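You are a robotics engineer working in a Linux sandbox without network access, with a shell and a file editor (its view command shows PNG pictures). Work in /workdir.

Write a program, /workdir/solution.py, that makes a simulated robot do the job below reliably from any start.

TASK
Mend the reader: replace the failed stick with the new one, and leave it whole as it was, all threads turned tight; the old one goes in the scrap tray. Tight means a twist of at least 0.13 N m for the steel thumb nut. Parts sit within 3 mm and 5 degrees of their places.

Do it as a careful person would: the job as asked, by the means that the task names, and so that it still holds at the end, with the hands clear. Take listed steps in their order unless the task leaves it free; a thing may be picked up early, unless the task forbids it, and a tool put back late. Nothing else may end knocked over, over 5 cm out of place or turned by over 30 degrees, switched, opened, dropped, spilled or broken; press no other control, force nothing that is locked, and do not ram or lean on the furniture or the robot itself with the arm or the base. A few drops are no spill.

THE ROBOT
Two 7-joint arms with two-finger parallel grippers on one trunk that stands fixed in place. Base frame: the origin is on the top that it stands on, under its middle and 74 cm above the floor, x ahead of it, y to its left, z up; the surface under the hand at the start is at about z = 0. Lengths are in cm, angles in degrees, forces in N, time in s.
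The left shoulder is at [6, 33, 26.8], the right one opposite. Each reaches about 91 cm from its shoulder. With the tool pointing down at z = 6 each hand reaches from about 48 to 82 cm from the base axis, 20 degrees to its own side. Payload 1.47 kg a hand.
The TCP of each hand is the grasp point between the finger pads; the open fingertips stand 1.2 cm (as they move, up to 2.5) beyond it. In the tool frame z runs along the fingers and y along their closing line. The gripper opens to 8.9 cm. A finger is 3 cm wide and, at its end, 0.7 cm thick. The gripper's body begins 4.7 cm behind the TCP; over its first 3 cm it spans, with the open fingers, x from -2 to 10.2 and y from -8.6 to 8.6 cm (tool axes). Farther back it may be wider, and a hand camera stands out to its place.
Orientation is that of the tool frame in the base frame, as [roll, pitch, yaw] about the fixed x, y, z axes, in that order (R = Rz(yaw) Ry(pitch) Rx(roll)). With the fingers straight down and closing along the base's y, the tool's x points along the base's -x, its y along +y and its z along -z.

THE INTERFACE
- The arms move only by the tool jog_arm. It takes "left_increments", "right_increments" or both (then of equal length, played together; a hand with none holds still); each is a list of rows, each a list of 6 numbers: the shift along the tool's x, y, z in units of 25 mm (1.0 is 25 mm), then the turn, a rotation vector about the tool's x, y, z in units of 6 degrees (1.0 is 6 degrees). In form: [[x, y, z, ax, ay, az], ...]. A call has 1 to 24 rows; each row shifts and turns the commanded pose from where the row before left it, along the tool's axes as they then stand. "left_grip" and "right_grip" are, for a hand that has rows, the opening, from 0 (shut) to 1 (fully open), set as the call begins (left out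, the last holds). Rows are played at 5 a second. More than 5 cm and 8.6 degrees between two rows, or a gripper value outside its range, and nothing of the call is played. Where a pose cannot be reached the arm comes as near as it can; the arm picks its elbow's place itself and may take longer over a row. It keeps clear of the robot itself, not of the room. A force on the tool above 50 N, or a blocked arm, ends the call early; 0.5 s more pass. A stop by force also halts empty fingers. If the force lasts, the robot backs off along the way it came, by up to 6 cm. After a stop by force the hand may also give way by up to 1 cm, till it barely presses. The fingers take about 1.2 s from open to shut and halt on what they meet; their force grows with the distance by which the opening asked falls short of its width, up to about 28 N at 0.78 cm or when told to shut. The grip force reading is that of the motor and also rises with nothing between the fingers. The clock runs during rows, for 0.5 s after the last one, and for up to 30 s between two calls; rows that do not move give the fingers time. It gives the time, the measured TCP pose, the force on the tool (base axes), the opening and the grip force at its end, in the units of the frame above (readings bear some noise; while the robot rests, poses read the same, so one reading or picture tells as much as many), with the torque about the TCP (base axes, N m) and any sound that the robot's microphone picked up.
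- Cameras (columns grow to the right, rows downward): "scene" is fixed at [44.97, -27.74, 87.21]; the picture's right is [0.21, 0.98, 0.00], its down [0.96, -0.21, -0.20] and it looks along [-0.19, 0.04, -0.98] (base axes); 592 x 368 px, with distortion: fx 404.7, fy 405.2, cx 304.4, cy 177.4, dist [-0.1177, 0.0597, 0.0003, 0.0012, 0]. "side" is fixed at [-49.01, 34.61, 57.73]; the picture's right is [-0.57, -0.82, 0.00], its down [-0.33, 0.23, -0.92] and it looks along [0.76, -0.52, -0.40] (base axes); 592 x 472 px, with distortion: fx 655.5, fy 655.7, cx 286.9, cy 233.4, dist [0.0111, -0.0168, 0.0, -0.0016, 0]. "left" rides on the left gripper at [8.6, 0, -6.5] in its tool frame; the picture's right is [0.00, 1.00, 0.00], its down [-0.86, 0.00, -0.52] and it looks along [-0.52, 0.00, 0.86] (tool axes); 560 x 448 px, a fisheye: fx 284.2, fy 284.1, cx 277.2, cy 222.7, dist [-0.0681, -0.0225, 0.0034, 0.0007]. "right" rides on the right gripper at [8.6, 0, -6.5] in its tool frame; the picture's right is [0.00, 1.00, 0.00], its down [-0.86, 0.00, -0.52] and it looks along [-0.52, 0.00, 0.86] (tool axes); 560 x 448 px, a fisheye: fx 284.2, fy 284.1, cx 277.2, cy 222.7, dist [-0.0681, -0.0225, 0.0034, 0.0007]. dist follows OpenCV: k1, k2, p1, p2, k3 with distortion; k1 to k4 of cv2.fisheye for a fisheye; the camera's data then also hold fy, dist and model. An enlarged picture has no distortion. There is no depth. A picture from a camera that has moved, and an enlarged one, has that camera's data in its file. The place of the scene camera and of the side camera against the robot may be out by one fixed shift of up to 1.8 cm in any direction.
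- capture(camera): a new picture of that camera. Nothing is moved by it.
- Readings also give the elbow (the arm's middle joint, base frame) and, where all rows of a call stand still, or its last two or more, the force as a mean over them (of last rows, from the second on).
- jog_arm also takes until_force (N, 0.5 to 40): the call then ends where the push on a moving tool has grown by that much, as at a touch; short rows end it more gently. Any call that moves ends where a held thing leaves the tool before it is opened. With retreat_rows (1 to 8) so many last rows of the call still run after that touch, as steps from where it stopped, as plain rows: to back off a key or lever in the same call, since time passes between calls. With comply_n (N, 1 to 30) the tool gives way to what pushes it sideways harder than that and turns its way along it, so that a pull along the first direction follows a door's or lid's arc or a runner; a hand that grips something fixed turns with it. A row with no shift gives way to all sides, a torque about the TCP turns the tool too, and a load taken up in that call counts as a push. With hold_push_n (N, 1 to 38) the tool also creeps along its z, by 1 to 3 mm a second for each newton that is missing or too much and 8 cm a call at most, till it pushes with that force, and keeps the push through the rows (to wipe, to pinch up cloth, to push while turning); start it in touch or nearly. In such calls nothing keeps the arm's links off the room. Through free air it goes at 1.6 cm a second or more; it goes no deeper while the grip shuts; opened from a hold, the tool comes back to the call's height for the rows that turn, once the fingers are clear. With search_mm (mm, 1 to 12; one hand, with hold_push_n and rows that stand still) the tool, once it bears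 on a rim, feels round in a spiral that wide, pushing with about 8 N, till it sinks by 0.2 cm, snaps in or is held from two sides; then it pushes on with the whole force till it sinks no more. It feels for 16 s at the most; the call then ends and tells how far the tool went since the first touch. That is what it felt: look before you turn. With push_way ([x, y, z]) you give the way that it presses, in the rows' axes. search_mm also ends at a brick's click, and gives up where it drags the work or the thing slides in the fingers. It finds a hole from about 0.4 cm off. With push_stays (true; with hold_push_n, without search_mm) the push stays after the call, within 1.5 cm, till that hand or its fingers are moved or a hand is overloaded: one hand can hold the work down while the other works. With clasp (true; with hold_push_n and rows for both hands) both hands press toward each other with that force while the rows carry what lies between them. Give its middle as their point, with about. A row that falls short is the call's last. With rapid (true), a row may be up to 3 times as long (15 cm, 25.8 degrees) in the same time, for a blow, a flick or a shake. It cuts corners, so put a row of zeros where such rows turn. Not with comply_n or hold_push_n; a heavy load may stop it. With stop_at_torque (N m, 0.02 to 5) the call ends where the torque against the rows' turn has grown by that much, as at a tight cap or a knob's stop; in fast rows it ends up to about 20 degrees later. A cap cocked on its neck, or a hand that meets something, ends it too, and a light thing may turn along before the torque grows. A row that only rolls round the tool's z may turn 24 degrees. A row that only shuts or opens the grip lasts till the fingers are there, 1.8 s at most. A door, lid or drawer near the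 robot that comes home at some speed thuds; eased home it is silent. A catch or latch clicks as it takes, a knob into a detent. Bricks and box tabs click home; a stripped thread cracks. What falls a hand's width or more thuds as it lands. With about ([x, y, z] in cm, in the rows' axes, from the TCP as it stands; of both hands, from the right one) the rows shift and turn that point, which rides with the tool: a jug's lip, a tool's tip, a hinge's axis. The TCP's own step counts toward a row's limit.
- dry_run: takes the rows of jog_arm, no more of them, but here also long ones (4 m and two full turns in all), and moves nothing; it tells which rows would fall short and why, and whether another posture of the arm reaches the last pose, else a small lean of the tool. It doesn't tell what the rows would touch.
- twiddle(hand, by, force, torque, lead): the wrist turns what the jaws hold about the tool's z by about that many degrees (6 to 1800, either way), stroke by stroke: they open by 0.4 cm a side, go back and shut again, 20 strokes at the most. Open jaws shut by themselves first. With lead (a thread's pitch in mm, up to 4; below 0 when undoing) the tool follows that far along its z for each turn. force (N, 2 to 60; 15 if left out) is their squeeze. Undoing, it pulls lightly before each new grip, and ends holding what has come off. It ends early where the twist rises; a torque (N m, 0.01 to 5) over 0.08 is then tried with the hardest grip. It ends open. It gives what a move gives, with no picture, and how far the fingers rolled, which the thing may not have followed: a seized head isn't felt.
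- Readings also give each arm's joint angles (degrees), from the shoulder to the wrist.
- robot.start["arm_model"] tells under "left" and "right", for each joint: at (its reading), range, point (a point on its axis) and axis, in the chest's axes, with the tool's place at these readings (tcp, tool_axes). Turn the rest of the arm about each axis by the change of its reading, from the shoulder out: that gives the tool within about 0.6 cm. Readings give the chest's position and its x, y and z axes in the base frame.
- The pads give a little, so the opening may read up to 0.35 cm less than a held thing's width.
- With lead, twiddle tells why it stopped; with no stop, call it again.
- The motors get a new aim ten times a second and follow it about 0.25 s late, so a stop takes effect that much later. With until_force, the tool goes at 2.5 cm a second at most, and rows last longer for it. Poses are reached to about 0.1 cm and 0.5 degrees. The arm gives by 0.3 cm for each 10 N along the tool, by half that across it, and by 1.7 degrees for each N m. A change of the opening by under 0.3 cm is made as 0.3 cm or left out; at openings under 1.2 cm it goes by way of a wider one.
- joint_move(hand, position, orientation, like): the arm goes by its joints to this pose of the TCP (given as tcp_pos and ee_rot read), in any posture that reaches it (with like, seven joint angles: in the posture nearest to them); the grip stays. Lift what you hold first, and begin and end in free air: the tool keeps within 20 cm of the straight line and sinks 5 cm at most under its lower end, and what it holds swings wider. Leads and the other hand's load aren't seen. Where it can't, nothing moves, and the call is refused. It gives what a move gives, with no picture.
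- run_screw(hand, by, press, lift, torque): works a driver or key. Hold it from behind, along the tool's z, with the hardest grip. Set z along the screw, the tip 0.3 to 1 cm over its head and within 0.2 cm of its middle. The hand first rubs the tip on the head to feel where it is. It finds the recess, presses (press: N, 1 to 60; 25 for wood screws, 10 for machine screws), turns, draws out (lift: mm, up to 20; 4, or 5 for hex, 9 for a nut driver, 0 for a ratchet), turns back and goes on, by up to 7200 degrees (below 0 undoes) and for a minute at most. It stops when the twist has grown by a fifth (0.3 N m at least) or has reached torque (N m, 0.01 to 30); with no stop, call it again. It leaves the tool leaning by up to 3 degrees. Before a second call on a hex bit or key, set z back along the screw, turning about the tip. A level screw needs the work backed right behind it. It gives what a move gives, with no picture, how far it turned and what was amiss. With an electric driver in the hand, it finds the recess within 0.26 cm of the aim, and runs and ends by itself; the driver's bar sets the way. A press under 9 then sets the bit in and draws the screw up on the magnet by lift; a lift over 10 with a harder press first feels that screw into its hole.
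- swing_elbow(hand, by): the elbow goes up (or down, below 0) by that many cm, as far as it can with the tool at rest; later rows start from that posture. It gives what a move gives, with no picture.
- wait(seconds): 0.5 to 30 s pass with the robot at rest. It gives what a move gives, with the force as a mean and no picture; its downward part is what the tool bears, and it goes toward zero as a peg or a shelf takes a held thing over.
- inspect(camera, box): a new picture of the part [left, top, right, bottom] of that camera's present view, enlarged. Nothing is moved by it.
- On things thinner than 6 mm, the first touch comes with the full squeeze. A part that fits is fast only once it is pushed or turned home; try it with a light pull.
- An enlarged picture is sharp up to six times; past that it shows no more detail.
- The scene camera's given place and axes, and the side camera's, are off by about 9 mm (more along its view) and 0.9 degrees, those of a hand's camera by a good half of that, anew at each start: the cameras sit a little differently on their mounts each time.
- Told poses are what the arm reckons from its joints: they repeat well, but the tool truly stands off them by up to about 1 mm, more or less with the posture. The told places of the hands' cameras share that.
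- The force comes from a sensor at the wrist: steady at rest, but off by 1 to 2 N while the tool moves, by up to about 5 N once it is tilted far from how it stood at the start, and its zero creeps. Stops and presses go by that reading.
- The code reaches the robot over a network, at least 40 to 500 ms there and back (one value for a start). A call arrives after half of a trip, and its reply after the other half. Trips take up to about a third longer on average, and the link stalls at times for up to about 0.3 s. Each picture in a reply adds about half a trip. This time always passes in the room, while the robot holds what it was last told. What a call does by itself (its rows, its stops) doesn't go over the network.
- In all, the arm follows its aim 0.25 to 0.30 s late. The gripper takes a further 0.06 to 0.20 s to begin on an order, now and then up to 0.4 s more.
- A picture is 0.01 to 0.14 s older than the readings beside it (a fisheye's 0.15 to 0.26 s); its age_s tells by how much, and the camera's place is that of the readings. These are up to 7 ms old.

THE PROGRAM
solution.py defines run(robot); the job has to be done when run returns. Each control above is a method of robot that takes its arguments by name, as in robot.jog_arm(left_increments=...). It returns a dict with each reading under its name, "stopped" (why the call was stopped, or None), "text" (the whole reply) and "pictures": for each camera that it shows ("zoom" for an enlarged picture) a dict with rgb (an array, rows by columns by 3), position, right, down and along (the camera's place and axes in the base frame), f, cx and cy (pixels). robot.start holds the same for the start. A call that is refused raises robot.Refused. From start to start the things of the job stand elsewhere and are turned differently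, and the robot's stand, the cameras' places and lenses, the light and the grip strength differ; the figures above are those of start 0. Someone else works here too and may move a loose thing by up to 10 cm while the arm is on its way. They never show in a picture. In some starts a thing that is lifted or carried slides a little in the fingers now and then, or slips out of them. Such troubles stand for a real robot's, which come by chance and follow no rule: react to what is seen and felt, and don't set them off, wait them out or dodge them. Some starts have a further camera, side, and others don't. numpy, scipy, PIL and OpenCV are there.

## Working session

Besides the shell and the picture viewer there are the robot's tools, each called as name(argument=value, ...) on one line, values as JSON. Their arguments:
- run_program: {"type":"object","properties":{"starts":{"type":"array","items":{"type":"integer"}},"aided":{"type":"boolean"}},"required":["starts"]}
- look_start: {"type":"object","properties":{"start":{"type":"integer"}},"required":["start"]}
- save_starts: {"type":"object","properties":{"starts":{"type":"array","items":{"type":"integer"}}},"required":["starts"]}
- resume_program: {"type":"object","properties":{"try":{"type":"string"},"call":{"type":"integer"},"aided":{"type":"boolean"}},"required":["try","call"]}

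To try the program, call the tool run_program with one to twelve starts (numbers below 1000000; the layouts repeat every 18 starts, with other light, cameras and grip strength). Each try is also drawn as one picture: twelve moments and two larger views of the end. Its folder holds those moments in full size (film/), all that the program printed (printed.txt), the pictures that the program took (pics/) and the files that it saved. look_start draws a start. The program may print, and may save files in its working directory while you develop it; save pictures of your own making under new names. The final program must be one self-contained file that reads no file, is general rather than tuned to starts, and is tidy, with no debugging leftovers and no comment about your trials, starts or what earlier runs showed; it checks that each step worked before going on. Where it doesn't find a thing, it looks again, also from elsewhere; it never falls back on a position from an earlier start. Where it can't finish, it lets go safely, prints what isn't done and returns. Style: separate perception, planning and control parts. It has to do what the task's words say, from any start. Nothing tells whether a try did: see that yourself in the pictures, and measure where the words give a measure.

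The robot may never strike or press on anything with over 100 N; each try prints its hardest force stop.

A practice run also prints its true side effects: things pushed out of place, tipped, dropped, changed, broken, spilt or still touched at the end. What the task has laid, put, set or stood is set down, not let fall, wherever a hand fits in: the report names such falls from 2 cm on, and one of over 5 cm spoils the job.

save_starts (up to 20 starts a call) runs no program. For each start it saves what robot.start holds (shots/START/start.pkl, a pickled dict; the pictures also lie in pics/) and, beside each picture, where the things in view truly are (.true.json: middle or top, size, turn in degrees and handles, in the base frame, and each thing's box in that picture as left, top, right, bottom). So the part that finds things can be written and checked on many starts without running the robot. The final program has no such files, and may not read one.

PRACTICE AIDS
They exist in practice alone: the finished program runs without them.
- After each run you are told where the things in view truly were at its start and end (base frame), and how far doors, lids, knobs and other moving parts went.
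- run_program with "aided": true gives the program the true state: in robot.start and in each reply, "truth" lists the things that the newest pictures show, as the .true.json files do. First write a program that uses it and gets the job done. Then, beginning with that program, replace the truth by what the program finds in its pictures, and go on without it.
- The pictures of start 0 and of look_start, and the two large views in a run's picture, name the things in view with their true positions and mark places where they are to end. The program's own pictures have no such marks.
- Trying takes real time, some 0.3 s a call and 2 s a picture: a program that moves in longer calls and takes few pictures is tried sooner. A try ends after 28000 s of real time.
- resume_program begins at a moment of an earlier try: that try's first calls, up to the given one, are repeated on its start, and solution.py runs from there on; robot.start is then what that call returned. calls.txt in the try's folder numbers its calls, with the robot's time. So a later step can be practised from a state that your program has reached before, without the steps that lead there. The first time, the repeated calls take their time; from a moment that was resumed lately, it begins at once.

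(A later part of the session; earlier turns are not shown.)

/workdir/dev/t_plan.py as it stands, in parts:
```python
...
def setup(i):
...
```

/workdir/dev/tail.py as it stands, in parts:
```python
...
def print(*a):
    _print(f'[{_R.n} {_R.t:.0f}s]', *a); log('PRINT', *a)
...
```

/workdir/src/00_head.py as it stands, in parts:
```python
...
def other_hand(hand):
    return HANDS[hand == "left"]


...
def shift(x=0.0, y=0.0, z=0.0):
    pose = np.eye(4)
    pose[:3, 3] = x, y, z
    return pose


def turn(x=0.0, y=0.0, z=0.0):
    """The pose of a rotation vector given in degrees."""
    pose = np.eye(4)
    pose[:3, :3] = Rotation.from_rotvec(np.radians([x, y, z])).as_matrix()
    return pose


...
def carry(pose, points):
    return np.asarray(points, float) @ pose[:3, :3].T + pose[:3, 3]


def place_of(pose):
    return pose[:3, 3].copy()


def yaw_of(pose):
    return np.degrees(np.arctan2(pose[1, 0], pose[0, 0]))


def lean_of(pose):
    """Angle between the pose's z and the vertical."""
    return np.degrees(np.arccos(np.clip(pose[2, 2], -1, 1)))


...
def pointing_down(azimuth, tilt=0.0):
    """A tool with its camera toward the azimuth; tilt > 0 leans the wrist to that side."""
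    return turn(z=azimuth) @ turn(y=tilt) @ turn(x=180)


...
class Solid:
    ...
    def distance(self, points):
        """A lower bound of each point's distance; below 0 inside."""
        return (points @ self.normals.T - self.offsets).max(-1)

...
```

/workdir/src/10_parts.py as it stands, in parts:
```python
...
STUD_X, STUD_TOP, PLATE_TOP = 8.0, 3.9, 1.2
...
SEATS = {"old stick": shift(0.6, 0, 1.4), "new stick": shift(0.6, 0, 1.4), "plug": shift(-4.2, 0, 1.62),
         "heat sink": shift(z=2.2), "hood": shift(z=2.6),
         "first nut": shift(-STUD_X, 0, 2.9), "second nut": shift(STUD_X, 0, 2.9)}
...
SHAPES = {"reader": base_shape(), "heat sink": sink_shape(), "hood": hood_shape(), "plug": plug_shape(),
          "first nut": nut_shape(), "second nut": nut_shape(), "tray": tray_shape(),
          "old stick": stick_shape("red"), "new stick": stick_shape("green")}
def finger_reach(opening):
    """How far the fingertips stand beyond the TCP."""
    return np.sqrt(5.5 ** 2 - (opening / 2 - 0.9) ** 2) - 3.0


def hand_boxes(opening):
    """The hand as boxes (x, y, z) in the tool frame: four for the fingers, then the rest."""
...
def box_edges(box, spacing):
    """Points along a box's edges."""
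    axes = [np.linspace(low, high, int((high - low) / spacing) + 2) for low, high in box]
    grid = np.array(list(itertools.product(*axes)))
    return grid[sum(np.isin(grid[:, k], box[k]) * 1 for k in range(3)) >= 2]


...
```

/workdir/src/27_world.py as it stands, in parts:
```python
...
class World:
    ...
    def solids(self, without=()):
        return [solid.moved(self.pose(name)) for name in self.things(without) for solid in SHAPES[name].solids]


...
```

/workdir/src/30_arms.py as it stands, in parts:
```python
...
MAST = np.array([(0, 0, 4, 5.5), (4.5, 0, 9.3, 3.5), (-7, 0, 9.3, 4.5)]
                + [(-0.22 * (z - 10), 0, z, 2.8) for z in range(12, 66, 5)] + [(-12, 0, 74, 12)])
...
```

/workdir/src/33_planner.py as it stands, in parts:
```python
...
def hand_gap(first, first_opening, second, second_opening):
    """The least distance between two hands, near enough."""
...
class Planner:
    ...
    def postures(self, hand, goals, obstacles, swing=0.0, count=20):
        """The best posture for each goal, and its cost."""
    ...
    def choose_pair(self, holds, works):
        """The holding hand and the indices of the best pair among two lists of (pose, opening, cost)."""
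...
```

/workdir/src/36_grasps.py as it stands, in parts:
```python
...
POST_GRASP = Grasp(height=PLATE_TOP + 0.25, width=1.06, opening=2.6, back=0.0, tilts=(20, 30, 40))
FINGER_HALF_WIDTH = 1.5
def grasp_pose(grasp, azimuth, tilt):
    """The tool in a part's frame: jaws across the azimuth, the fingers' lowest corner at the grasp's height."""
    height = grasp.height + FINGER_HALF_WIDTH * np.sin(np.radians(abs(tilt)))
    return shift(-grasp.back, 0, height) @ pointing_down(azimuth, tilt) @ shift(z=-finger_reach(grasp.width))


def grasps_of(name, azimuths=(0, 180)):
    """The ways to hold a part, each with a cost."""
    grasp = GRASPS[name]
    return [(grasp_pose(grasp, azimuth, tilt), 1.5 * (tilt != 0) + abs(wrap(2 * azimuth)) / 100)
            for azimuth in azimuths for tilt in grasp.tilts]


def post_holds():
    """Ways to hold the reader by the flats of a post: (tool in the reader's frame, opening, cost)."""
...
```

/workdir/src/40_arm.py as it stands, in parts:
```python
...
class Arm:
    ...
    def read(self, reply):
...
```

View /workdir/dev/m.png

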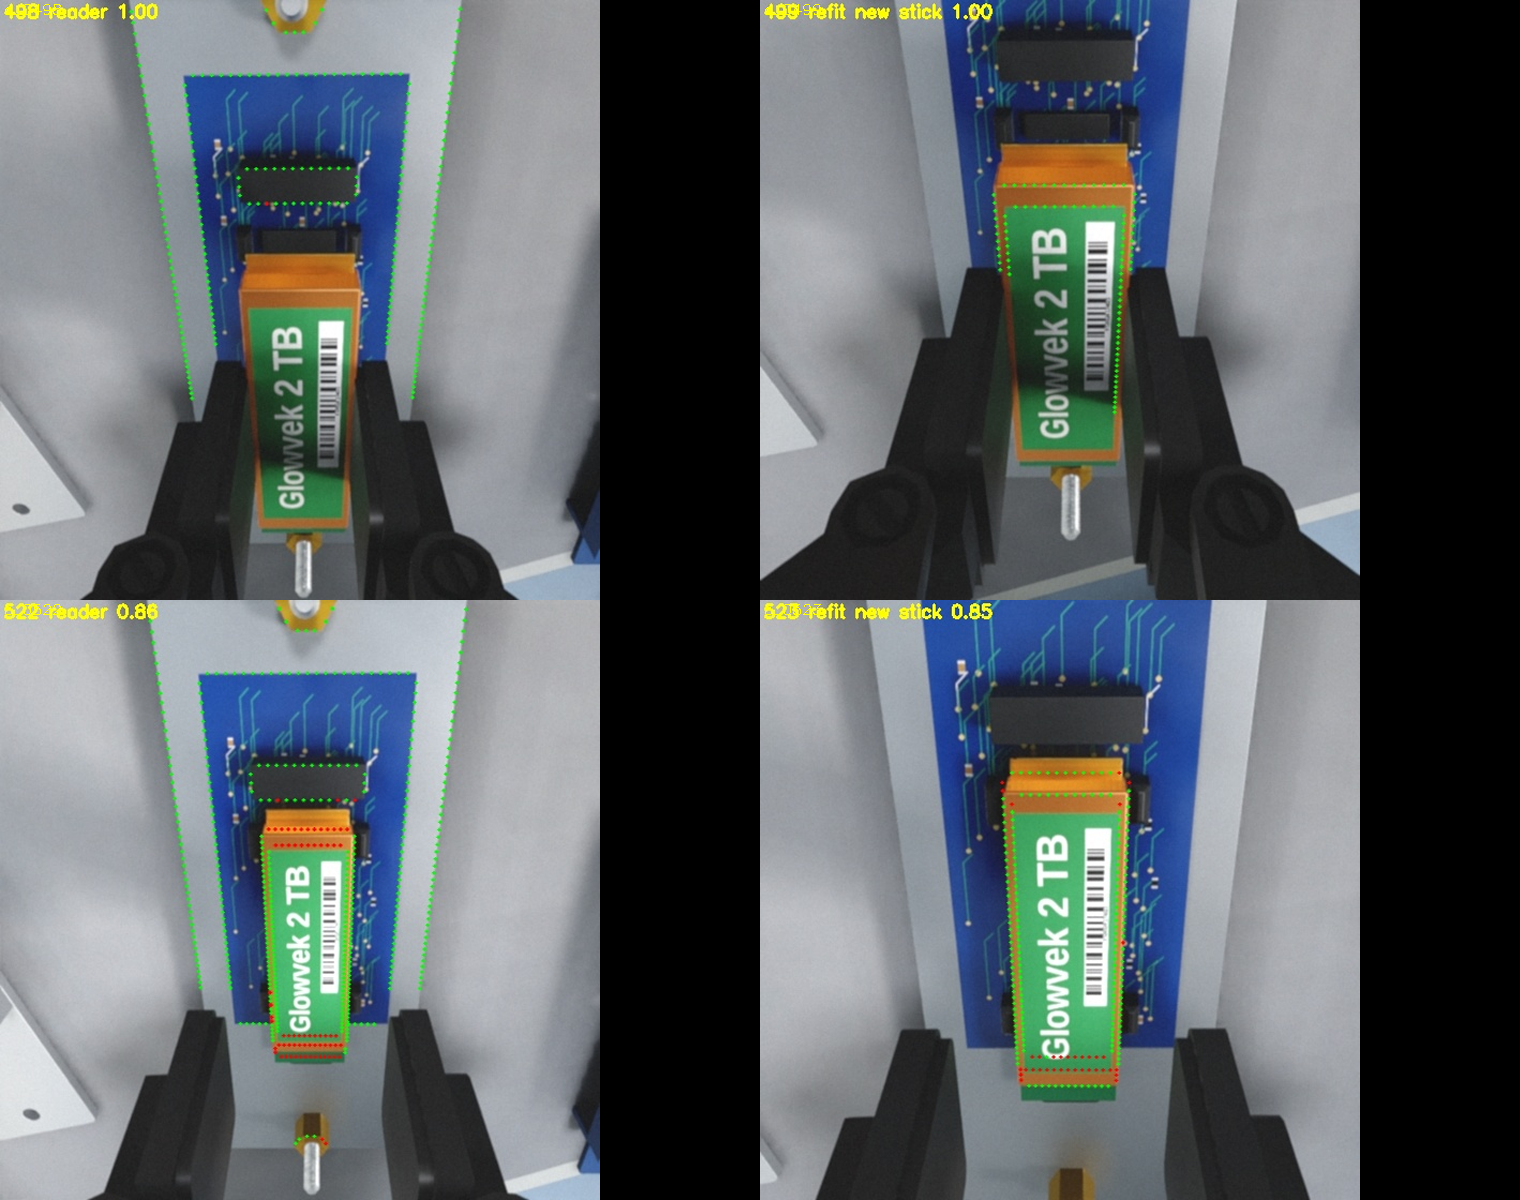

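```bash
cd /workdir && cat > dev/t_pair.py <<'EOF'
exec(open('/workdir/dev/t_plan.py').read().split("if __name__")[0])
def presses(spots, z, tilts):
    tip = np.array([(x, y, finger_reach(0)) for x in (-FINGER_HALF_WIDTH, FINGER_HALF_WIDTH) for y in (-0.7, 0.7)])
    fingers=np.vstack([box_edges(b,0.3) for b in hand_boxes(0)[:4]])
    out=[]
    for (x,y), azimuth, tilt in itertools.product(spots, range(0, 360, 30), tilts):
        pose = turn(y=tilt*np.sign(x)) @ pointing_down(azimuth)
        corners = carry(pose, tip)
        lowest = corners[corners[:, 2] < corners[:, 2].min() + 0.01].mean(0)
        pose = shift(*([x, y, z] - lowest)) @ pose
        pts=carry(pose,fingers); pts=pts[pts[:,2]>z+0.3]
        if min(s.distance(pts).min() for s in SHAPES['reader'].solids[1:])>0.3:
            out.append((pose,0.0,tilt/25+0.7*(azimuth%90!=0)))
    return out
def posts(step,tilts):
    holds = []
    for x, azimuth, tilt, sign in itertools.product((-STUD_X, STUD_X), range(0, 360, step), tilts, (-1, 1)):
        lean = turn(z=azimuth) @ shift(sign)
        if lean[0, 3] * x > -0.01:
            pose = shift(x) @ shift(*-0.8 * place_of(lean)) @ grasp_pose(POST_GRASP, azimuth, sign * tilt)
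            holds.append((pose, POST_GRASP.opening, abs(tilt - 20) / 25 + 0.5 * (azimuth % 180 != 0)))
    return holds
fam={'post':post_holds(),'post30':posts(30,(12,22,32)),'plate':presses([(x,y) for x in (-8.5,8.5) for y in (-2.2,2.2)],1.2,(8,18,28))}
print({k:len(v) for k,v in fam.items()})
for i in map(int,sys.argv[1:]):
    W,F,A,P,v=setup(i); R=W.pose('reader'); print('---',i,place_of(R)[:2],round(yaw_of(R)))
    works=[(SEATS['old stick']@shift(-.1)@g,3.2,c) for g,c in grasps_of('old stick')]
    for tag,holds in fam.items():
        H=[(R@p,o,c) for p,o,c in holds]; K=[(R@p,o,c) for p,o,c in works]; t=time.time()
        try:
            h,a,b=P.choose_pair(H,K); ca=P.postures(h,[H[a][0]],MAST,count=60); cb=P.postures(other_hand(h),[K[b][0]],MAST,count=60)
            d=lambda T:f'x {T[0,3]:.0f} az {yaw_of(T):.0f} lean {180-lean_of(T):.0f}'
            print('  ',tag,h[0],d(holds[a][0]),f'c {ca[1][0]:.1f}',ca[0][0][3:].round(),'|',d(works[b][0]),f'c {cb[1][0]:.1f}',cb[0][0][3:].round(),f'gap {hand_gap(*H[a][:2],*K[b][:2]):.1f} t {time.time()-t:.1f}')
        except Failure as e: print('  ',tag,e,time.time()-t)
EOF
(python3 dev/t_pair.py 0 1 2 3 4 5 6 7 8 > /tmp/a.txt &) ; python3 dev/t_pair.py 9 10 11 12 13 14 15 16 17 > /tmp/b.txt; sleep 8; cat /tmp/a.txt /tmp/b.txt | sed 's/  */ /g; s/\.\([] ]\)/\1/g'
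```

```text
{'post': 36, 'post30': 84, 'plate': 24}
--- 0 [ 30 -15.5] -44
 post l x -8 az 180 lean 30 c 0.3 [ 151 -11 -11 -135] | x 0 az 0 lean 0 c 0.8 [164 2 25 78] gap 2.1 t 0.3
 post30 r x 9 az 0 lean 32 c 0.1 [142 30 55 28] | x 0 az 180 lean 0 c 0.8 [ 110 -9 41 -154] gap 1.7 t 0.5
 plate r x 8 az 63 lean 28 c 0.6 [149 28 50 -33] | x -0 az 180 lean 14 c 1.0 [ 125 -11 19 -149] gap 2.4 t 0.4
--- 1 [32.9 -3.1] -117
 post r x 9 az 0 lean 40 c 1.9 [165 142 18 17] | x 0 az 180 lean 0 c 0.8 [132 0 32 117] gap 2.9 t 0.3
 post30 r x 9 az 0 lean 32 c 1.8 [ 171 -60 -50 -157] | x 0 az 180 lean 0 c 0.8 [132 -0 32 117] gap 1.7 t 0.5
 plate l x -8 az -117 lean 28 c 0.6 [133 48 38 115] | x 1 az 0 lean 14 c 1.6 [151 65 22 114] gap 3.0 t 0.4
--- 2 [29.4 -1.4] -131
 post r x -9 az 0 lean 40 c 0.2 [ 74 -32 102 -156] | x 1 az 0 lean 14 c 1.0 [134 -20 39 -52] gap 2.3 t 0.3
 post30 r x -8 az 150 lean 32 c 0.6 [95 14 77 20] | x 0 az 0 lean 0 c 0.8 [140 -0 30 -74] gap 1.3 t 0.6
 plate l x -8 az 117 lean 28 c 0.6 [144 45 41 -16] | x 1 az 0 lean 14 c 1.5 [153 67 21 136] gap 3.0 t 0.4
--- 3 [25.8 5 ] -93
 post r x 9 az 0 lean 40 c 1.4 [172 36 -29 85] | x 0 az 180 lean 0 c 0.8 [154 0 26 142] gap 2.9 t 0.2
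 post30 r x 9 az 0 lean 32 c 0.6 [ 158 -72 -64 -149] | x 0 az 180 lean 0 c 0.8 [154 -0 26 142] gap 1.7 t 0.5
 plate l x -8 az -119 lean 18 c 1.5 [165 60 23 132] | x 1 az 0 lean 14 c 1.3 [146 58 22 108] gap 1.9 t 0.3
--- 4 [30.1 5.2] -92
 post l x -8 az 180 lean 30 c 0.8 [165 74 27 50] | x 0 az 0 lean 0 c 0.8 [134 2 32 148] gap 2.1 t 0.3
 post30 r x 9 az 0 lean 32 c 0.5 [163 34 -9 95] | x 0 az 180 lean 0 c 0.8 [149 -0 27 138] gap 1.7 t 0.5
 plate l x -8 az -119 lean 18 c 1.4 [159 51 21 135] | x 1 az 0 lean 14 c 1.1 [141 52 23 106] gap 1.9 t 0.3
--- 5 [21 -3.7] -110
 post l x -8 az 180 lean 30 c 0.5 [160 76 26 51] | x 0 az 0 lean 0 c 1.1 [ 156 -46 35 -154] gap 2.1 t 0.2
 post30 l x -9 az 180 lean 32 c 0.4 [164 -51 9 139] | x 0 az 0 lean 0 c 1.2 [ 154 -58 44 -146] gap 2.4 t 0.6
 plate l x -8 az 63 lean 28 c 0.9 [154 70 26 -65] | x 1 az 0 lean 14 c 1.6 [ 166 -63 14 -145] gap 3.0 t 0.3
--- 6 [18.1 5.8] -55
 post r x 8 az 0 lean 30 c 0.2 [153 64 32 50] | x 0 az 180 lean 0 c 1.0 [ 162 -20 26 -155] gap 1.4 t 0.3
 post30 r x 9 az 0 lean 32 c 0.2 [153 66 34 47] | x 0 az 180 lean 0 c 0.9 [ 162 -17 26 -157] gap 1.7 t 0.5
 plate r x 8 az 117 lean 28 c 0.6 [148 60 31 -67] | x -0 az 180 lean 14 c 1.9 [ 169 -70 19 -118] gap 2.4 t 0.3
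--- 7 [36.9 -3.7] -64
 post r x 9 az 0 lean 40 c 0.1 [134 53 53 37] | x 0 az 180 lean 0 c 0.8 [125 15 36 155] gap 2.9 t 0.2
 post30 r x 9 az 0 lean 32 c 0.1 [137 48 45 44] | x 0 az 180 lean 0 c 0.8 [125 17 36 154] gap 1.7 t 0.5
 plate r x 8 az 63 lean 28 c 0.6 [144 47 40 -14] | x -0 az 180 lean 14 c 1.1 [136 44 19 131] gap 2.4 t 0.3
--- 8 [19.3 2 ] -108
 post r x 9 az 0 lean 40 c 3.1 [ 174 -156 22 -72] | x 0 az 180 lean 0 c 0.8 [155 -0 26 140] gap 2.9 t 0.3
 post30 r x 9 az 0 lean 32 c 2.7 [ 169 -140 14 -77] | x 0 az 180 lean 0 c 0.8 [155 0 26 139] gap 1.7 t 0.5
 plate l x -8 az -117 lean 28 c 1.0 [165 71 28 111] | x 1 az 0 lean 14 c 1.8 [ 155 -74 26 -131] gap 3.0 t 0.3
{'post': 36, 'post30': 84, 'plate': 24}
--- 9 [ 22.1 -12.9] -52
 post r x 8 az 0 lean 30 c 0.1 [162 39 46 33] | x 0 az 180 lean 0 c 0.8 [ 123 -14 36 -152] gap 1.4 t 0.2
 post30 r x 9 az 0 lean 32 c 0.1 [161 41 48 31] | x 0 az 180 lean 0 c 0.8 [ 124 -9 36 -155] gap 1.7 t 0.5
 plate r x 8 az -117 lean 28 c 1.0 [168 47 50 146] | x -0 az 180 lean 14 c 1.0 [ 137 -6 14 -154] gap 2.4 t 0.2
--- 10 [21.5 2.7] -88
 post r x 8 az 0 lean 30 c 1.4 [ 165 -78 -45 -160] | x 0 az 180 lean 0 c 0.8 [155 -0 26 155] gap 1.4 t 0.3
 post30 r x 9 az 0 lean 32 c 0.9 [ 165 -73 -63 -158] | x 0 az 180 lean 0 c 0.8 [155 0 26 155] gap 1.7 t 0.5
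 plate r x 8 az -63 lean 28 c 1.6 [158 -85 -43 -94] | x -0 az 180 lean 14 c 1.6 [161 56 16 109] gap 2.4 t 0.3
--- 11 [24.2 -6.5] -87
 post r x 9 az 0 lean 40 c 1.8 [166 103 -35 -5] | x 0 az 180 lean 0 c 0.8 [135 5 31 155] gap 2.9 t 0.3
 post30 r x 9 az 0 lean 32 c 2.0 [164 112 -26 -1] | x 0 az 180 lean 0 c 0.8 [135 4 31 155] gap 1.7 t 0.5
 plate r x 8 az 117 lean 28 c 1.5 [169 76 29 -70] | x -0 az 180 lean 14 c 1.2 [142 60 24 111] gap 2.4 t 0.3
--- 12 [32.8 -4.5] -50
 post l x -9 az 180 lean 40 c 1.2 [171 26 -53 162] | x 0 az 0 lean 0 c 0.8 [146 -1 28 97] gap 3.6 t 0.3
 post30 l x -9 az 180 lean 32 c 0.7 [157 57 -81 102] | x 0 az 0 lean 0 c 0.8 [146 0 28 96] gap 2.4 t 0.5
 plate r x 8 az -117 lean 28 c 0.6 [143 43 47 157] | x -0 az 180 lean 14 c 1.1 [ 139 -55 21 -134] gap 2.4 t 0.3
--- 13 [25.6 -4.8] -78
 post r x 8 az 0 lean 30 c 0.5 [167 68 30 48] | x 0 az 180 lean 0 c 0.8 [137 13 31 155] gap 1.4 t 0.2
 post30 r x 9 az 0 lean 32 c 0.5 [167 69 32 45] | x 0 az 180 lean 0 c 0.8 [137 12 31 156] gap 1.7 t 0.5
 plate r x 8 az 117 lean 28 c 0.7 [161 64 29 -70] | x -0 az 180 lean 14 c 1.2 [145 60 22 118] gap 2.4 t 0.3
--- 14 [30.4 2.1] -106
 post r x 8 az 0 lean 30 c 0.9 [ 164 -68 -38 -155] | x 0 az 180 lean 0 c 0.8 [144 -2 28 128] gap 1.4 t 0.2
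 post30 r x 9 az 0 lean 32 c 0.6 [ 163 -67 -57 -148] | x 0 az 180 lean 0 c 0.8 [144 1 28 126] gap 1.7 t 0.5
 plate l x -8 az -119 lean 18 c 1.4 [149 42 26 131] | x 1 az 0 lean 14 c 1.3 [146 60 22 114] gap 1.9 t 0.3
--- 15 [ 25.6 -34.8] -134
 post l x -8 az 180 lean 30 c 0.1 [84 40 48 79] | x 0 az 0 lean 0 c 2.5 [164 116 -49 25] gap 2.1 t 0.2
 post30 r x 9 az 0 lean 32 c 2.0 [162 141 -37 -67] | x 0 az 180 lean 0 c 1.3 [ 49 -0 67 120] gap 1.7 t 0.5
 plate r x 8 az 117 lean 28 c 2.1 [ 158 -139 -35 77] | x -0 az 180 lean 14 c 1.0 [ 67 15 53 108] gap 2.4 t 0.2
--- 16 [32.4 -2.9] -121
 post l x -8 az 180 lean 30 c 0.1 [137 51 41 49] | x 0 az 0 lean 0 c 0.9 [144 22 31 153] gap 2.1 t 0.2
 post30 l x -9 az 180 lean 32 c 0.1 [137 52 43 47] | x 0 az 0 lean 0 c 0.9 [144 19 30 156] gap 2.4 t 0.5
 plate l x -8 az 117 lean 28 c 0.6 [144 51 37 -11] | x 1 az 0 lean 14 c 1.6 [151 67 23 118] gap 3.0 t 0.4
--- 17 [36.8 -5.4] -69
 post l x -8 az 180 lean 30 c 0.8 [161 18 -16 131] | x 0 az 0 lean 0 c 0.8 [141 -1 29 111] gap 2.1 t 0.2
 post30 r x 9 az 0 lean 32 c 0.1 [141 51 43 44] | x 0 az 180 lean 0 c 0.8 [122 10 36 155] gap 1.7 t 0.4
 plate r x 8 az 63 lean 28 c 0.6 [148 50 38 -14] | x -0 az 180 lean 14 c 1.0 [136 10 15 152] gap 2.4 t 0.4
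```

```bash
cd /workdir && ls && wc -l src/*.py && cat src/00_head.py src/10_parts.py
```

```text
dev
pics
runs
shots
solution.py
src
start0
   166 src/00_head.py
   226 src/10_parts.py
   244 src/20_vision.py
   140 src/25_search.py
   119 src/27_world.py
    98 src/30_arms.py
   233 src/33_planner.py
   100 src/36_grasps.py
   185 src/40_arm.py
   130 src/43_scout.py
   189 src/46_handler.py
   332 src/50_job.py
  2162 total
"""Mends the M.2 stick reader: takes it apart, swaps the stick and builds it up again.

Lengths are in cm, angles in degrees, forces in N.  Poses are 4 x 4 matrices in the
robot's base frame.  The file has five parts: geometry, part models, perception,
planning and control; the job itself is at the end.
"""
import collections
import copy
import functools
import itertools

import cv2
import numpy as np
from scipy.spatial.transform import Rotation

HANDS = ("left", "right")


class Failure(Exception):
    """A step did not work."""


class Dropped(Failure):
    """A part has left the fingers."""


def other_hand(hand):
    return HANDS[hand == "left"]


# ======================================================================================
# Geometry
# ======================================================================================

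def shift(x=0.0, y=0.0, z=0.0):
    pose = np.eye(4)
    pose[:3, 3] = x, y, z
    return pose


def turn(x=0.0, y=0.0, z=0.0):
    """The pose of a rotation vector given in degrees."""
    pose = np.eye(4)
    pose[:3, :3] = Rotation.from_rotvec(np.radians([x, y, z])).as_matrix()
    return pose


def flat(x, y, z, yaw):
    return shift(x, y, z) @ turn(z=yaw)


def nudge(pose, step):
    """The pose moved by [x, y, z, ax, ay, az] along and about its own axes."""
    return pose @ shift(*step[:3]) @ turn(*step[3:])


def inverse(pose):
    back = np.eye(4)
    back[:3, :3] = pose[:3, :3].T
    back[:3, 3] = -pose[:3, :3].T @ pose[:3, 3]
    return back


def between(start, end):
    """The step that nudges one pose into another."""
    change = inverse(start) @ end
    return np.r_[change[:3, 3], np.degrees(Rotation.from_matrix(change[:3, :3]).as_rotvec())]


def apart(first, second):
    """Distance and angle between two poses."""
    step = between(first, second)
    return np.linalg.norm(step[:3]), np.linalg.norm(step[3:])


def carry(pose, points):
    return np.asarray(points, float) @ pose[:3, :3].T + pose[:3, 3]


def place_of(pose):
    return pose[:3, 3].copy()


def yaw_of(pose):
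    return np.degrees(np.arctan2(pose[1, 0], pose[0, 0]))


def lean_of(pose):
    """Angle between the pose's z and the vertical."""
    return np.degrees(np.arccos(np.clip(pose[2, 2], -1, 1)))


def raised(pose, height):
    return shift(z=height) @ pose


def wrap(angle):
    return (angle + 180) % 360 - 180


def unit(vectors):
    return vectors / np.maximum(np.linalg.norm(vectors, axis=-1, keepdims=True), 1e-9)


def pointing_down(azimuth, tilt=0.0):
    """A tool with its camera toward the azimuth; tilt > 0 leans the wrist to that side."""
    return turn(z=azimuth) @ turn(y=tilt) @ turn(x=180)


def rectangle(x0, x1, half):
    return np.array([[x0, -half], [x1, -half], [x1, half], [x0, half]], float)


def polygon(x, y, radius, sides=16, phase=0.0):
    angles = np.radians(phase) + np.arange(sides) * 2 * np.pi / sides
    return np.c_[x + radius * np.cos(angles), y + radius * np.sin(angles)]


class Solid:
    """A convex body, as the half spaces normal . point <= offset."""

    def __init__(self, normals, offsets):
        self.normals, self.offsets = normals, offsets

    @classmethod
    def prism(cls, outline, bottom, top):
        sides = np.roll(outline, -1, 0) - outline
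        normals = unit(np.c_[sides[:, 1], -sides[:, 0], np.zeros(len(sides))])
        offsets = (normals[:, :2] * outline).sum(1)
        return cls(np.vstack([normals, [0, 0, 1], [0, 0, -1]]), np.r_[offsets, top, -bottom])

    @classmethod
    def box(cls, x, y, z):
        return cls(np.vstack([np.eye(3), -np.eye(3)]),
                   np.array([x[1], y[1], z[1], -x[0], -y[0], -z[0]], float))

    def moved(self, pose):
        normals = self.normals @ pose[:3, :3].T
        return Solid(normals, self.offsets + normals @ pose[:3, 3])

    def grown(self, margin):
        return Solid(self.normals, self.offsets + margin)

    def distance(self, points):
        """A lower bound of each point's distance; below 0 inside."""
        return (points @ self.normals.T - self.offsets).max(-1)

    def hides(self, points, eye):
        """Whether the body lies between each point and the eye."""
        near = points @ self.normals.T - self.offsets + 0.004
        far = self.normals @ eye - self.offsets + 0.004
        slope = far - near
        crossing = -near / np.where(np.abs(slope) < 1e-9, 1e-9, slope)
        enters = np.where(slope < 0, crossing, 0).max(1)
        leaves = np.where(slope >= 0, crossing, 1).min(1)
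        return np.maximum(enters, 0) < np.minimum(leaves, 1)


class Ball:
    def __init__(self, middle, radius):
        self.middle, self.radius = middle, radius

    def hides(self, points, eye):
        """Whether the ball lies on the line from each point to the eye."""
        toward = self.middle - eye
        return unit(points - eye) @ toward > np.sqrt(max(toward @ toward - self.radius ** 2, 0))
# ======================================================================================
# Part models.  Each part's frame lies under its middle, x along it; the reader's x
# points to the socket.
# ======================================================================================

STUD_X, STUD_TOP, PLATE_TOP = 8.0, 3.9, 1.2
NUTS = ("first nut", "second nut")
SEATS = {"old stick": shift(0.6, 0, 1.4), "new stick": shift(0.6, 0, 1.4), "plug": shift(-4.2, 0, 1.62),
         "heat sink": shift(z=2.2), "hood": shift(z=2.6),
         "first nut": shift(-STUD_X, 0, 2.9), "second nut": shift(STUD_X, 0, 2.9)}
THREAD_LENGTH = 0.5     # a nut that has run off its thread rests this much above its seat
STICK_TRAVEL = 0.57     # a stick lifts out this far behind its seat
NUT_HEIGHT, STICK_HEIGHT, PIN_LENGTH, TRAY_FLOOR = 1.1, 0.8, 0.8, 0.4


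class Shape:
    """What the cameras can see of a part: edges, round rods, solids and coloured spots.

    face: the height of the face by which it is best known from above.
    repeat: the turn after which it looks the same, 0 for a round part.
    """

    def __init__(self, face, repeat, spacing=0.2):
        self.face, self.repeat, self.spacing = face, repeat, spacing
        self.points, self.tangents, self.weights = np.zeros((0, 3)), np.zeros((0, 3)), np.zeros(0)
        self.rods, self.blocks, self.solids, self.spots = [], [], [], {}

    @property
    def radius(self):
        return np.linalg.norm(self.points[:, :2], axis=1).max()

    def _add(self, points, tangents, weight):
        self.points = np.vstack([self.points, points])
        self.tangents = np.vstack([self.tangents, tangents])
        self.weights = np.r_[self.weights, np.full(len(points), weight)]

    def line(self, start, end, weight=1.0, trim=0.1):
        start, end = np.array(start, float), np.array(end, float)
        length, way = np.linalg.norm(end - start), unit(end - start)
        count = max(2, round((length - 2 * trim) / self.spacing))
        steps = trim + (np.arange(count) + 0.5) / count * (length - 2 * trim)
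        self._add(start + steps[:, None] * way, np.tile(way, (count, 1)), weight)

    def loop(self, outline, z, weight=1.0, trim=0.1, sides=None):
        for side in range(len(outline)) if sides is None else sides:
            self.line([*outline[side], z], [*outline[(side + 1) % len(outline)], z], weight, trim)

    def circle(self, x, y, z, radius, weight=1.0):
        ring = polygon(0, 0, 1, max(16, round(2 * np.pi * radius / self.spacing)), 4)
        self._add(np.c_[[x, y] + radius * ring, np.full(len(ring), z)],
                  np.c_[-ring[:, 1], ring[:, 0], np.zeros(len(ring))], weight)

    def rod(self, x, y, radius, bottom, top, weight=1.0):
        self.rods.append((np.array([x, y]), radius, bottom, top, weight))
        self.block(polygon(x, y, radius - 0.005), bottom, top)

    def block(self, outline, bottom, top):
        self.blocks.append((outline, bottom, top))
        self.solids.append(Solid.prism(outline, bottom, top))

    def slab(self, outline, bottom, top, trim=0.1):
        self.loop(outline, top, trim=trim)
        self.block(outline, bottom, top)

    def paint(self, colour, xs, ys, z):
        spots = np.array(list(itertools.product(xs, ys, [z])), float)
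        self.spots[colour] = np.vstack([self.spots.get(colour, np.zeros((0, 3))), spots])

    def corners(self):
        return np.vstack([np.c_[outline, np.full(len(outline), z)]
                          for outline, bottom, top in self.blocks for z in (bottom, top)])

    def edges_for(self, eye):
        """All edge points with their tangents and weights; a rod's sides depend on the eye."""
        points, tangents, weights = [self.points], [self.tangents], [self.weights]
        for middle, radius, bottom, top, weight in self.rods:
            toward = eye[:2] - middle
            if weight and np.linalg.norm(toward) > 4 * radius:
                heights = np.linspace(bottom + 0.1, top - 0.1, 8)
                for side in (-1, 1):
                    angle = np.arctan2(toward[1], toward[0]) + side * np.arccos(radius / np.linalg.norm(toward))
                    foot = middle + radius * np.array([np.cos(angle), np.sin(angle)])
                    points.append(np.c_[np.tile(foot, (8, 1)), heights])
                    tangents.append(np.tile([0.0, 0.0, 1.0], (8, 1)))
                    weights.append(np.full(8, weight))
        return np.vstack(points), np.vstack(tangents), np.concatenate(weights)

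    def add(self, other, pose):
        """Takes in another shape that stands upright at this pose."""
        rotation, (x, y, z) = pose[:2, :2].T, place_of(pose)
        self.points = np.vstack([self.points, carry(pose, other.points)])
        self.tangents = np.vstack([self.tangents, other.tangents @ pose[:3, :3].T])
        self.weights = np.r_[self.weights, other.weights]
        self.rods += [(middle @ rotation + [x, y], radius, bottom + z, top + z, weight)
                      for middle, radius, bottom, top, weight in other.rods]
        for outline, bottom, top in other.blocks:
            self.block(outline @ rotation + [x, y], bottom + z, top + z)
        for colour, spots in other.spots.items():
            self.spots[colour] = np.vstack([self.spots.get(colour, np.zeros((0, 3))), carry(pose, spots)])
        if other.radius > self.radius / 2 and other.face + z > self.face:
            self.face, self.repeat = other.face + z, min(self.repeat, other.repeat)


def base_shape():
    shape = Shape(PLATE_TOP, 360)
    shape.slab(rectangle(-9.4, 9.4, 3.3), 0, PLATE_TOP - 0.01)
    shape.loop(rectangle(-3.4, 6.6, 2.4), PLATE_TOP)
    shape.slab(rectangle(4.0, 4.8, 1.3), PLATE_TOP, 1.92)
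    shape.paint("blue", np.linspace(-2.5, 6, 6), (-1.9, 1.9), PLATE_TOP)
    for x in (-STUD_X, STUD_X):
        shape.slab(polygon(x, 0, 0.6, 6, 30), PLATE_TOP, 2.2, trim=0.05)
        shape.rod(x, 0, 0.25, 2.2, STUD_TOP - 0.15)
        shape.block(polygon(x, 0, 0.17), STUD_TOP - 0.15, STUD_TOP)
    return shape


def sink_shape():
    shape = Shape(0.4, 180)
    shape.slab(rectangle(-9, 9, 2.2), 0, 0.4, trim=0.25)
    shape.loop(rectangle(-9, 9, 2.2), 0, 0.3, trim=0.25)
    shape.loop(rectangle(-3.1, 3.1, 2.15), 1.7, 0.5, sides=(0, 2))
    shape.block(rectangle(-3.1, 3.1, 2.15), 0.4, 1.7)
    for side in (-1, 1):
        shape.circle(side * STUD_X, 0, 0.4, 0.295)
        shape.circle(side * 4.2, 0, 0.4, 0.85)
    shape.paint("grey", (-7, -6, 6, 7), (-1.5, 1.5), 0.4)
    return shape


def hood_shape():
    shape = Shape(2.4, 180)
    shape.slab(rectangle(-5.55, 5.55, 2.4), 0, 2.4, trim=0.2)
    shape.loop(rectangle(-2, 2, 2), 2.4)
    shape.slab(rectangle(-9, 9, 1.4), 0, 0.3, trim=0.2)
    shape.loop(rectangle(-9, 9, 1.4), 0, 0.3, trim=0.2)
    for side in (-1, 1):
        shape.circle(side * STUD_X, 0, 0.3, 0.295)
    shape.paint("blue", (-4.8, -3.8, -2.8, 2.8, 3.8, 4.8), (-1.6, 0, 1.6), 2.4)
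    shape.paint("dark", (-1.3, 0, 1.3), (-1.3, 0, 1.3), 2.4)
    return shape


def nut_shape():
    shape = Shape(NUT_HEIGHT, 0, spacing=0.1)
    shape.circle(0, 0, NUT_HEIGHT, 1.02, 0.5)
    shape.circle(0, 0, NUT_HEIGHT, 0.28)
    shape.block(polygon(0, 0, 1.0), 0, NUT_HEIGHT)
    shape.paint("grey", (-0.5, 0.5), (-0.5, 0.5), NUT_HEIGHT)
    return shape


def plug_shape():
    shape = Shape(1.25, 0, spacing=0.1)
    shape.circle(0, 0, 1.21, 0.735, 0.5)
    shape.circle(0, 0, 0, 0.75, 0.5)
    shape.rod(0, 0, 0.75, 0, 1.2)
    shape.block(polygon(0, 0, 0.22), -PIN_LENGTH, 0)
    shape.paint("yellow", (-0.3, 0, 0.3), (-0.3, 0, 0.3), 1.25)
    return shape


def stick_shape(label):
    shape = Shape(STICK_HEIGHT, 360, spacing=0.15)
    shape.slab(rectangle(-3.37, 3.4, 1.1), 0, STICK_HEIGHT - 0.01)
    shape.loop(rectangle(-3.0, 3.0, 0.95), STICK_HEIGHT - 0.01)
    shape.loop(rectangle(-4.38, -3.37, 1.1), 0.22, sides=(0, 2, 3))
    shape.block(rectangle(-4.38, -3.37, 1.1), 0.1, 0.22)
    shape.block(rectangle(3.4, 3.82, 0.95), 0.1, 0.22)
    shape.paint(label, (-2.75, 2.75), (-0.6, 0, 0.6), STICK_HEIGHT)
    shape.paint("green", (-4.2, -3.9), (-0.7, 0, 0.7), 0.22)
    return shape


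def tray_shape():
    shape = Shape(2.2, 180, spacing=0.3)
    shape.loop(rectangle(-6.5, 6.5, 3.75), 2.2, trim=1.0)
    shape.block(rectangle(-6.3, 6.3, 3.55), 0, TRAY_FLOOR)
    for side in (-1, 1):
        shape.block(rectangle(-6.4, 6.4, 0.15) + [0, side * 3.5], 0, 2.1)
        shape.block(rectangle(-0.15, 0.15, 3.6) + [side * 6.25, 0], 0, 2.1)
    shape.paint("red", np.linspace(-5.5, 5.5, 6), (-2.8, 2.8), 2.2)
    shape.paint("red", (-5.5, 5.5), (-1, 1), 2.2)
    return shape


SHAPES = {"reader": base_shape(), "heat sink": sink_shape(), "hood": hood_shape(), "plug": plug_shape(),
          "first nut": nut_shape(), "second nut": nut_shape(), "tray": tray_shape(),
          "old stick": stick_shape("red"), "new stick": stick_shape("green")}


def finger_reach(opening):
    """How far the fingertips stand beyond the TCP."""
    return np.sqrt(5.5 ** 2 - (opening / 2 - 0.9) ** 2) - 3.0


def hand_boxes(opening):
    """The hand as boxes (x, y, z) in the tool frame: four for the fingers, then the rest."""
    tip, half = finger_reach(opening), opening / 2
    knuckle = 5.3 + 0.38 * opening
    boxes = []
    for side in (-1, 1):
        boxes.append(((-1.6, 1.6), sorted((side * half, side * (half + 0.75))), (tip - 4.7, tip)))
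        boxes.append(((-0.9, 0.9), sorted((side * half, side * (half + 1.6))), (tip - 4.7, tip - 1.15)))
    return boxes + [((-1.8, 1.8), (-half - 2.2, half + 2.2), (-5.0, tip - 3.8)),
                    ((-1.8, 1.8), (-knuckle, knuckle), (-8.5, -4.0)),
                    ((-2.9, 2.9), (-5.2, 5.2), (-8.5, -4.7)),
                    ((-3.8, 3.8), (-5.3, 5.3), (-18.5, -8.5)),
                    ((-5.7, -3.4), (-2.2, 2.2), (-12.7, -8.5)),
                    ((3.8, 8.0), (-0.6, 0.6), (-14.0, -8.5)),
                    ((7.4, 11.2), (-1.8, 1.8), (-10.5, -6.8)),
                    ((-3.9, 3.9), (-3.9, 3.9), (-29.5, -18.5))]


def hand_solids(tool, opening):
    return [Solid.box(*box).moved(tool) for box in hand_boxes(opening)]


def box_edges(box, spacing):
    """Points along a box's edges."""
    axes = [np.linspace(low, high, int((high - low) / spacing) + 2) for low, high in box]
    grid = np.array(list(itertools.product(*axes)))
    return grid[sum(np.isin(grid[:, k], box[k]) * 1 for k in range(3)) >= 2]


def hand_points(opening):
    return np.vstack([box_edges(box, 1.2) for box in hand_boxes(opening)])
```

```bash
cd /workdir && cat src/40_arm.py
```

```text
# ======================================================================================
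# Control
# ======================================================================================

STILL, UP = np.zeros(6), np.array([0.0, 0.0, 1.0])


class Arm:
    """One arm with its gripper and camera.

    pose is where the tool is read to be.  aim is where it was told to be, which is what rows start from.
    """

    ROW_UNITS, FULL_OPENING = np.array([2.5, 2.5, 2.5, 6, 6, 6]), 8.9

    def __init__(self, robot, name, world):
        self.robot, self.name, self.world = robot, name, world
        self.chain = Chain(robot.start["arm_model"][name], robot.start["chest position"])
        self.camera = Camera(robot, name)
        self.at_rest = False
        self.read(robot.start)
        self.aim, self.free_force = self.pose, self.force
        self.mount = inverse(self.pose) @ self.camera.first.pose

    def read(self, reply):
        self.pose = shift(*reply[f"{self.name}_tcp_pos"])
        self.pose[:3, :3] = Rotation.from_euler("xyz", reply[f"{self.name}_ee_rot"], degrees=True).as_matrix()
        self.joints = np.array(reply[f"{self.name}_joint angles"])
        self.force, self.torque = np.array(reply[f"{self.name}_force"]), np.array(reply[f"{self.name}_wrist_torque"])
        self.opening = reply[f"{self.name}_grip_width"]
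        self.heard = reply.get("heard")
        self.world.put(self.name, self.pose)

    @property
    def load(self):
        """The name of the part in the fingers, if any."""
        return next(iter(self.world.riders(self.name)), None)

    def call(self, control, **arguments):
        try:
            reply = getattr(self.robot, control)(**arguments)
        except self.robot.Refused as refusal:
            raise Failure(f"the robot refused a move ({refusal})") from refusal
        self.read(reply)
        return reply["stopped"]

    def jog(self, steps, opening=None, **options):
        """Plays steps along the tool's axes; gives the reason if they were cut short."""
        options[f"{self.name}_increments"] = (np.array(steps) / self.ROW_UNITS).tolist()
        if opening is not None:
            options[f"{self.name}_grip"] = float(np.clip(opening / self.FULL_OPENING, 0, 1))
        stopped = self.call("jog_arm", **options)
        self.track(functools.reduce(nudge, steps, self.aim), stopped)
        return stopped

    def track(self, aim, stopped):
        """Notes the aim after a move.  The tool stands a little off it by chance, so readings count in part."""
        near = not stopped and self.is_at(aim, 0.16, 0.8)
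        self.aim = nudge(aim, 0.3 * between(aim, self.pose)) if near else self.pose
        self.feel_load(stopped)

    def feel_load(self, stopped):
        """Raises Dropped if the fingers have closed where the load was."""
        name = self.load
        if name and stopped:
            self.call("wait", seconds=0.6)
        if name and abs(self.opening - GRASPS[name].width) > 0.4:
            pose = self.world.pose(name)
            self.world.put(name, flat(*place_of(pose)[:2], 0, yaw_of(pose)))
            raise Dropped(f"the {name} slipped out of the fingers")

    def grip(self, opening):
        self.jog([STILL], opening)

    def glide(self, poses, pace=3.5, opening=None, **options):
        """Goes straight through the poses at so many cm a row; a pose given twice is a short halt."""
        steps, here = [], self.aim
        for pose in poses:
            distance, angle = apart(here, pose)
            count = int(max(distance / pace, angle / 7.5)) + 1
            way, rotation = (place_of(pose) - place_of(here)) / count, between(here, pose)[3:] / count
            for _ in range(count):
                steps.append(np.r_[way @ here[:3, :3], rotation])
                here = nudge(here, steps[-1])
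        steps.append(STILL)
        for first in range(0, len(steps), 24):
            stopped = self.jog(steps[first:first + 24], opening, **options)
            if stopped:
                return stopped
        return None

    def is_at(self, pose, distance=0.6, angle=2.5):
        return bool(np.all(np.less(apart(self.pose, pose), (distance, angle))))

    def move(self, *poses, pace=3.5):
        """Goes through free air."""
        stopped = self.glide(poses, pace)
        if stopped or not self.is_at(poses[-1], 1.5, 5):
            raise Failure(f"the {self.name} arm did not get there ({stopped or 'out of reach'})")

    def settle(self, pose):
        """Goes to a nearby pose and makes up for the small errors of the move."""
        for _ in range(3):
            if np.any(np.greater(apart(self.aim, pose), (0.035, 0.25))):
                self.move(pose, pace=1.5)

    def feel(self, pose, force, pace):
        """Goes toward a pose until it touches something; tells whether it did."""
        return self.glide([pose], pace, until_force=force) is not None

    def rise(self, height, pace=1.5):
        self.move(raised(self.aim, height), pace=pace)

    def jump(self, pose, posture):
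        """Goes by the joints, which can change the arm's posture."""
        angles = Rotation.from_matrix(pose[:3, :3]).as_euler("xyz", degrees=True)
        self.track(pose, self.call("joint_move", hand=self.name, position=place_of(pose).tolist(),
                                   orientation=angles.tolist(), like=np.asarray(posture).tolist()))

    def step_along(self, way, length):
        return np.r_[length * way @ self.pose[:3, :3], 0, 0, 0]

    @property
    def push(self):
        """The force on the tool, less what was read when it was last known to be free."""
        return self.force - self.free_force

    def zero_force(self):
        self.free_force = self.force

    def urge(self, way, limit, travel):
        """Pushes or pulls bit by bit; true once it clicks or has come so far with little force."""
        start = place_of(self.pose)
        for _ in range(30):
            stopped = self.jog([self.step_along(way, 0.07)] * 2 + [STILL])
            resistance = -self.push @ way
            if self.heard:
                return True
            if stopped or resistance > limit or (place_of(self.pose) - start) @ way > travel:
                return not stopped and resistance < 4
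        return False

    def bear(self, force=(0, 0, 0)):
        """Leans on what it touches, or gives way, until the tool bears this force; tells whether it does."""
        start = place_of(self.pose)
        for _ in range(14):
            surplus = self.push - force
            if np.linalg.norm(surplus) < 2.0:
                return True
            step = self.step_along(unit(surplus), min(0.013 * np.linalg.norm(surplus), 0.14))
            if self.jog([step, step, STILL]) or np.linalg.norm(place_of(self.pose) - start) > 0.8:
                break
        return False


class Mover:
    """Brings the hands from place to place."""

    def __init__(self, robot):
        self.world, self.floor = World(), Floor()
        self.arms = {hand: Arm(robot, hand, self.world) for hand in HANDS}
        self.planner = Planner(self.arms, self.world, self.floor)

    def travel(self, arm, goal, then=None, swing=0.0):
        """Goes over all things to the goal, in a posture from which the pose `then` can follow."""
        path, posture = self.planner.route(arm.name, goal, goal if then is None else then, swing)
        arm.at_rest = False
        if path is not None and not arm.glide(path, 2.2 if arm.load else 3.5) and arm.is_at(goal):
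            return
        height = self.planner.SAFE_HEIGHT
        arm.glide([lifted(arm.pose, height)])
        arm.jump(lifted(goal, height), posture)
        arm.move(goal)

    def rest(self, arm):
        if not arm.at_rest:
            self.travel(arm, self.planner.rest_pose(arm.name))
            arm.at_rest = True

    def use(self, hand):
        """Gets the other arm out of the way."""
        self.rest(self.arms[other_hand(hand)])
        return self.arms[hand]
```

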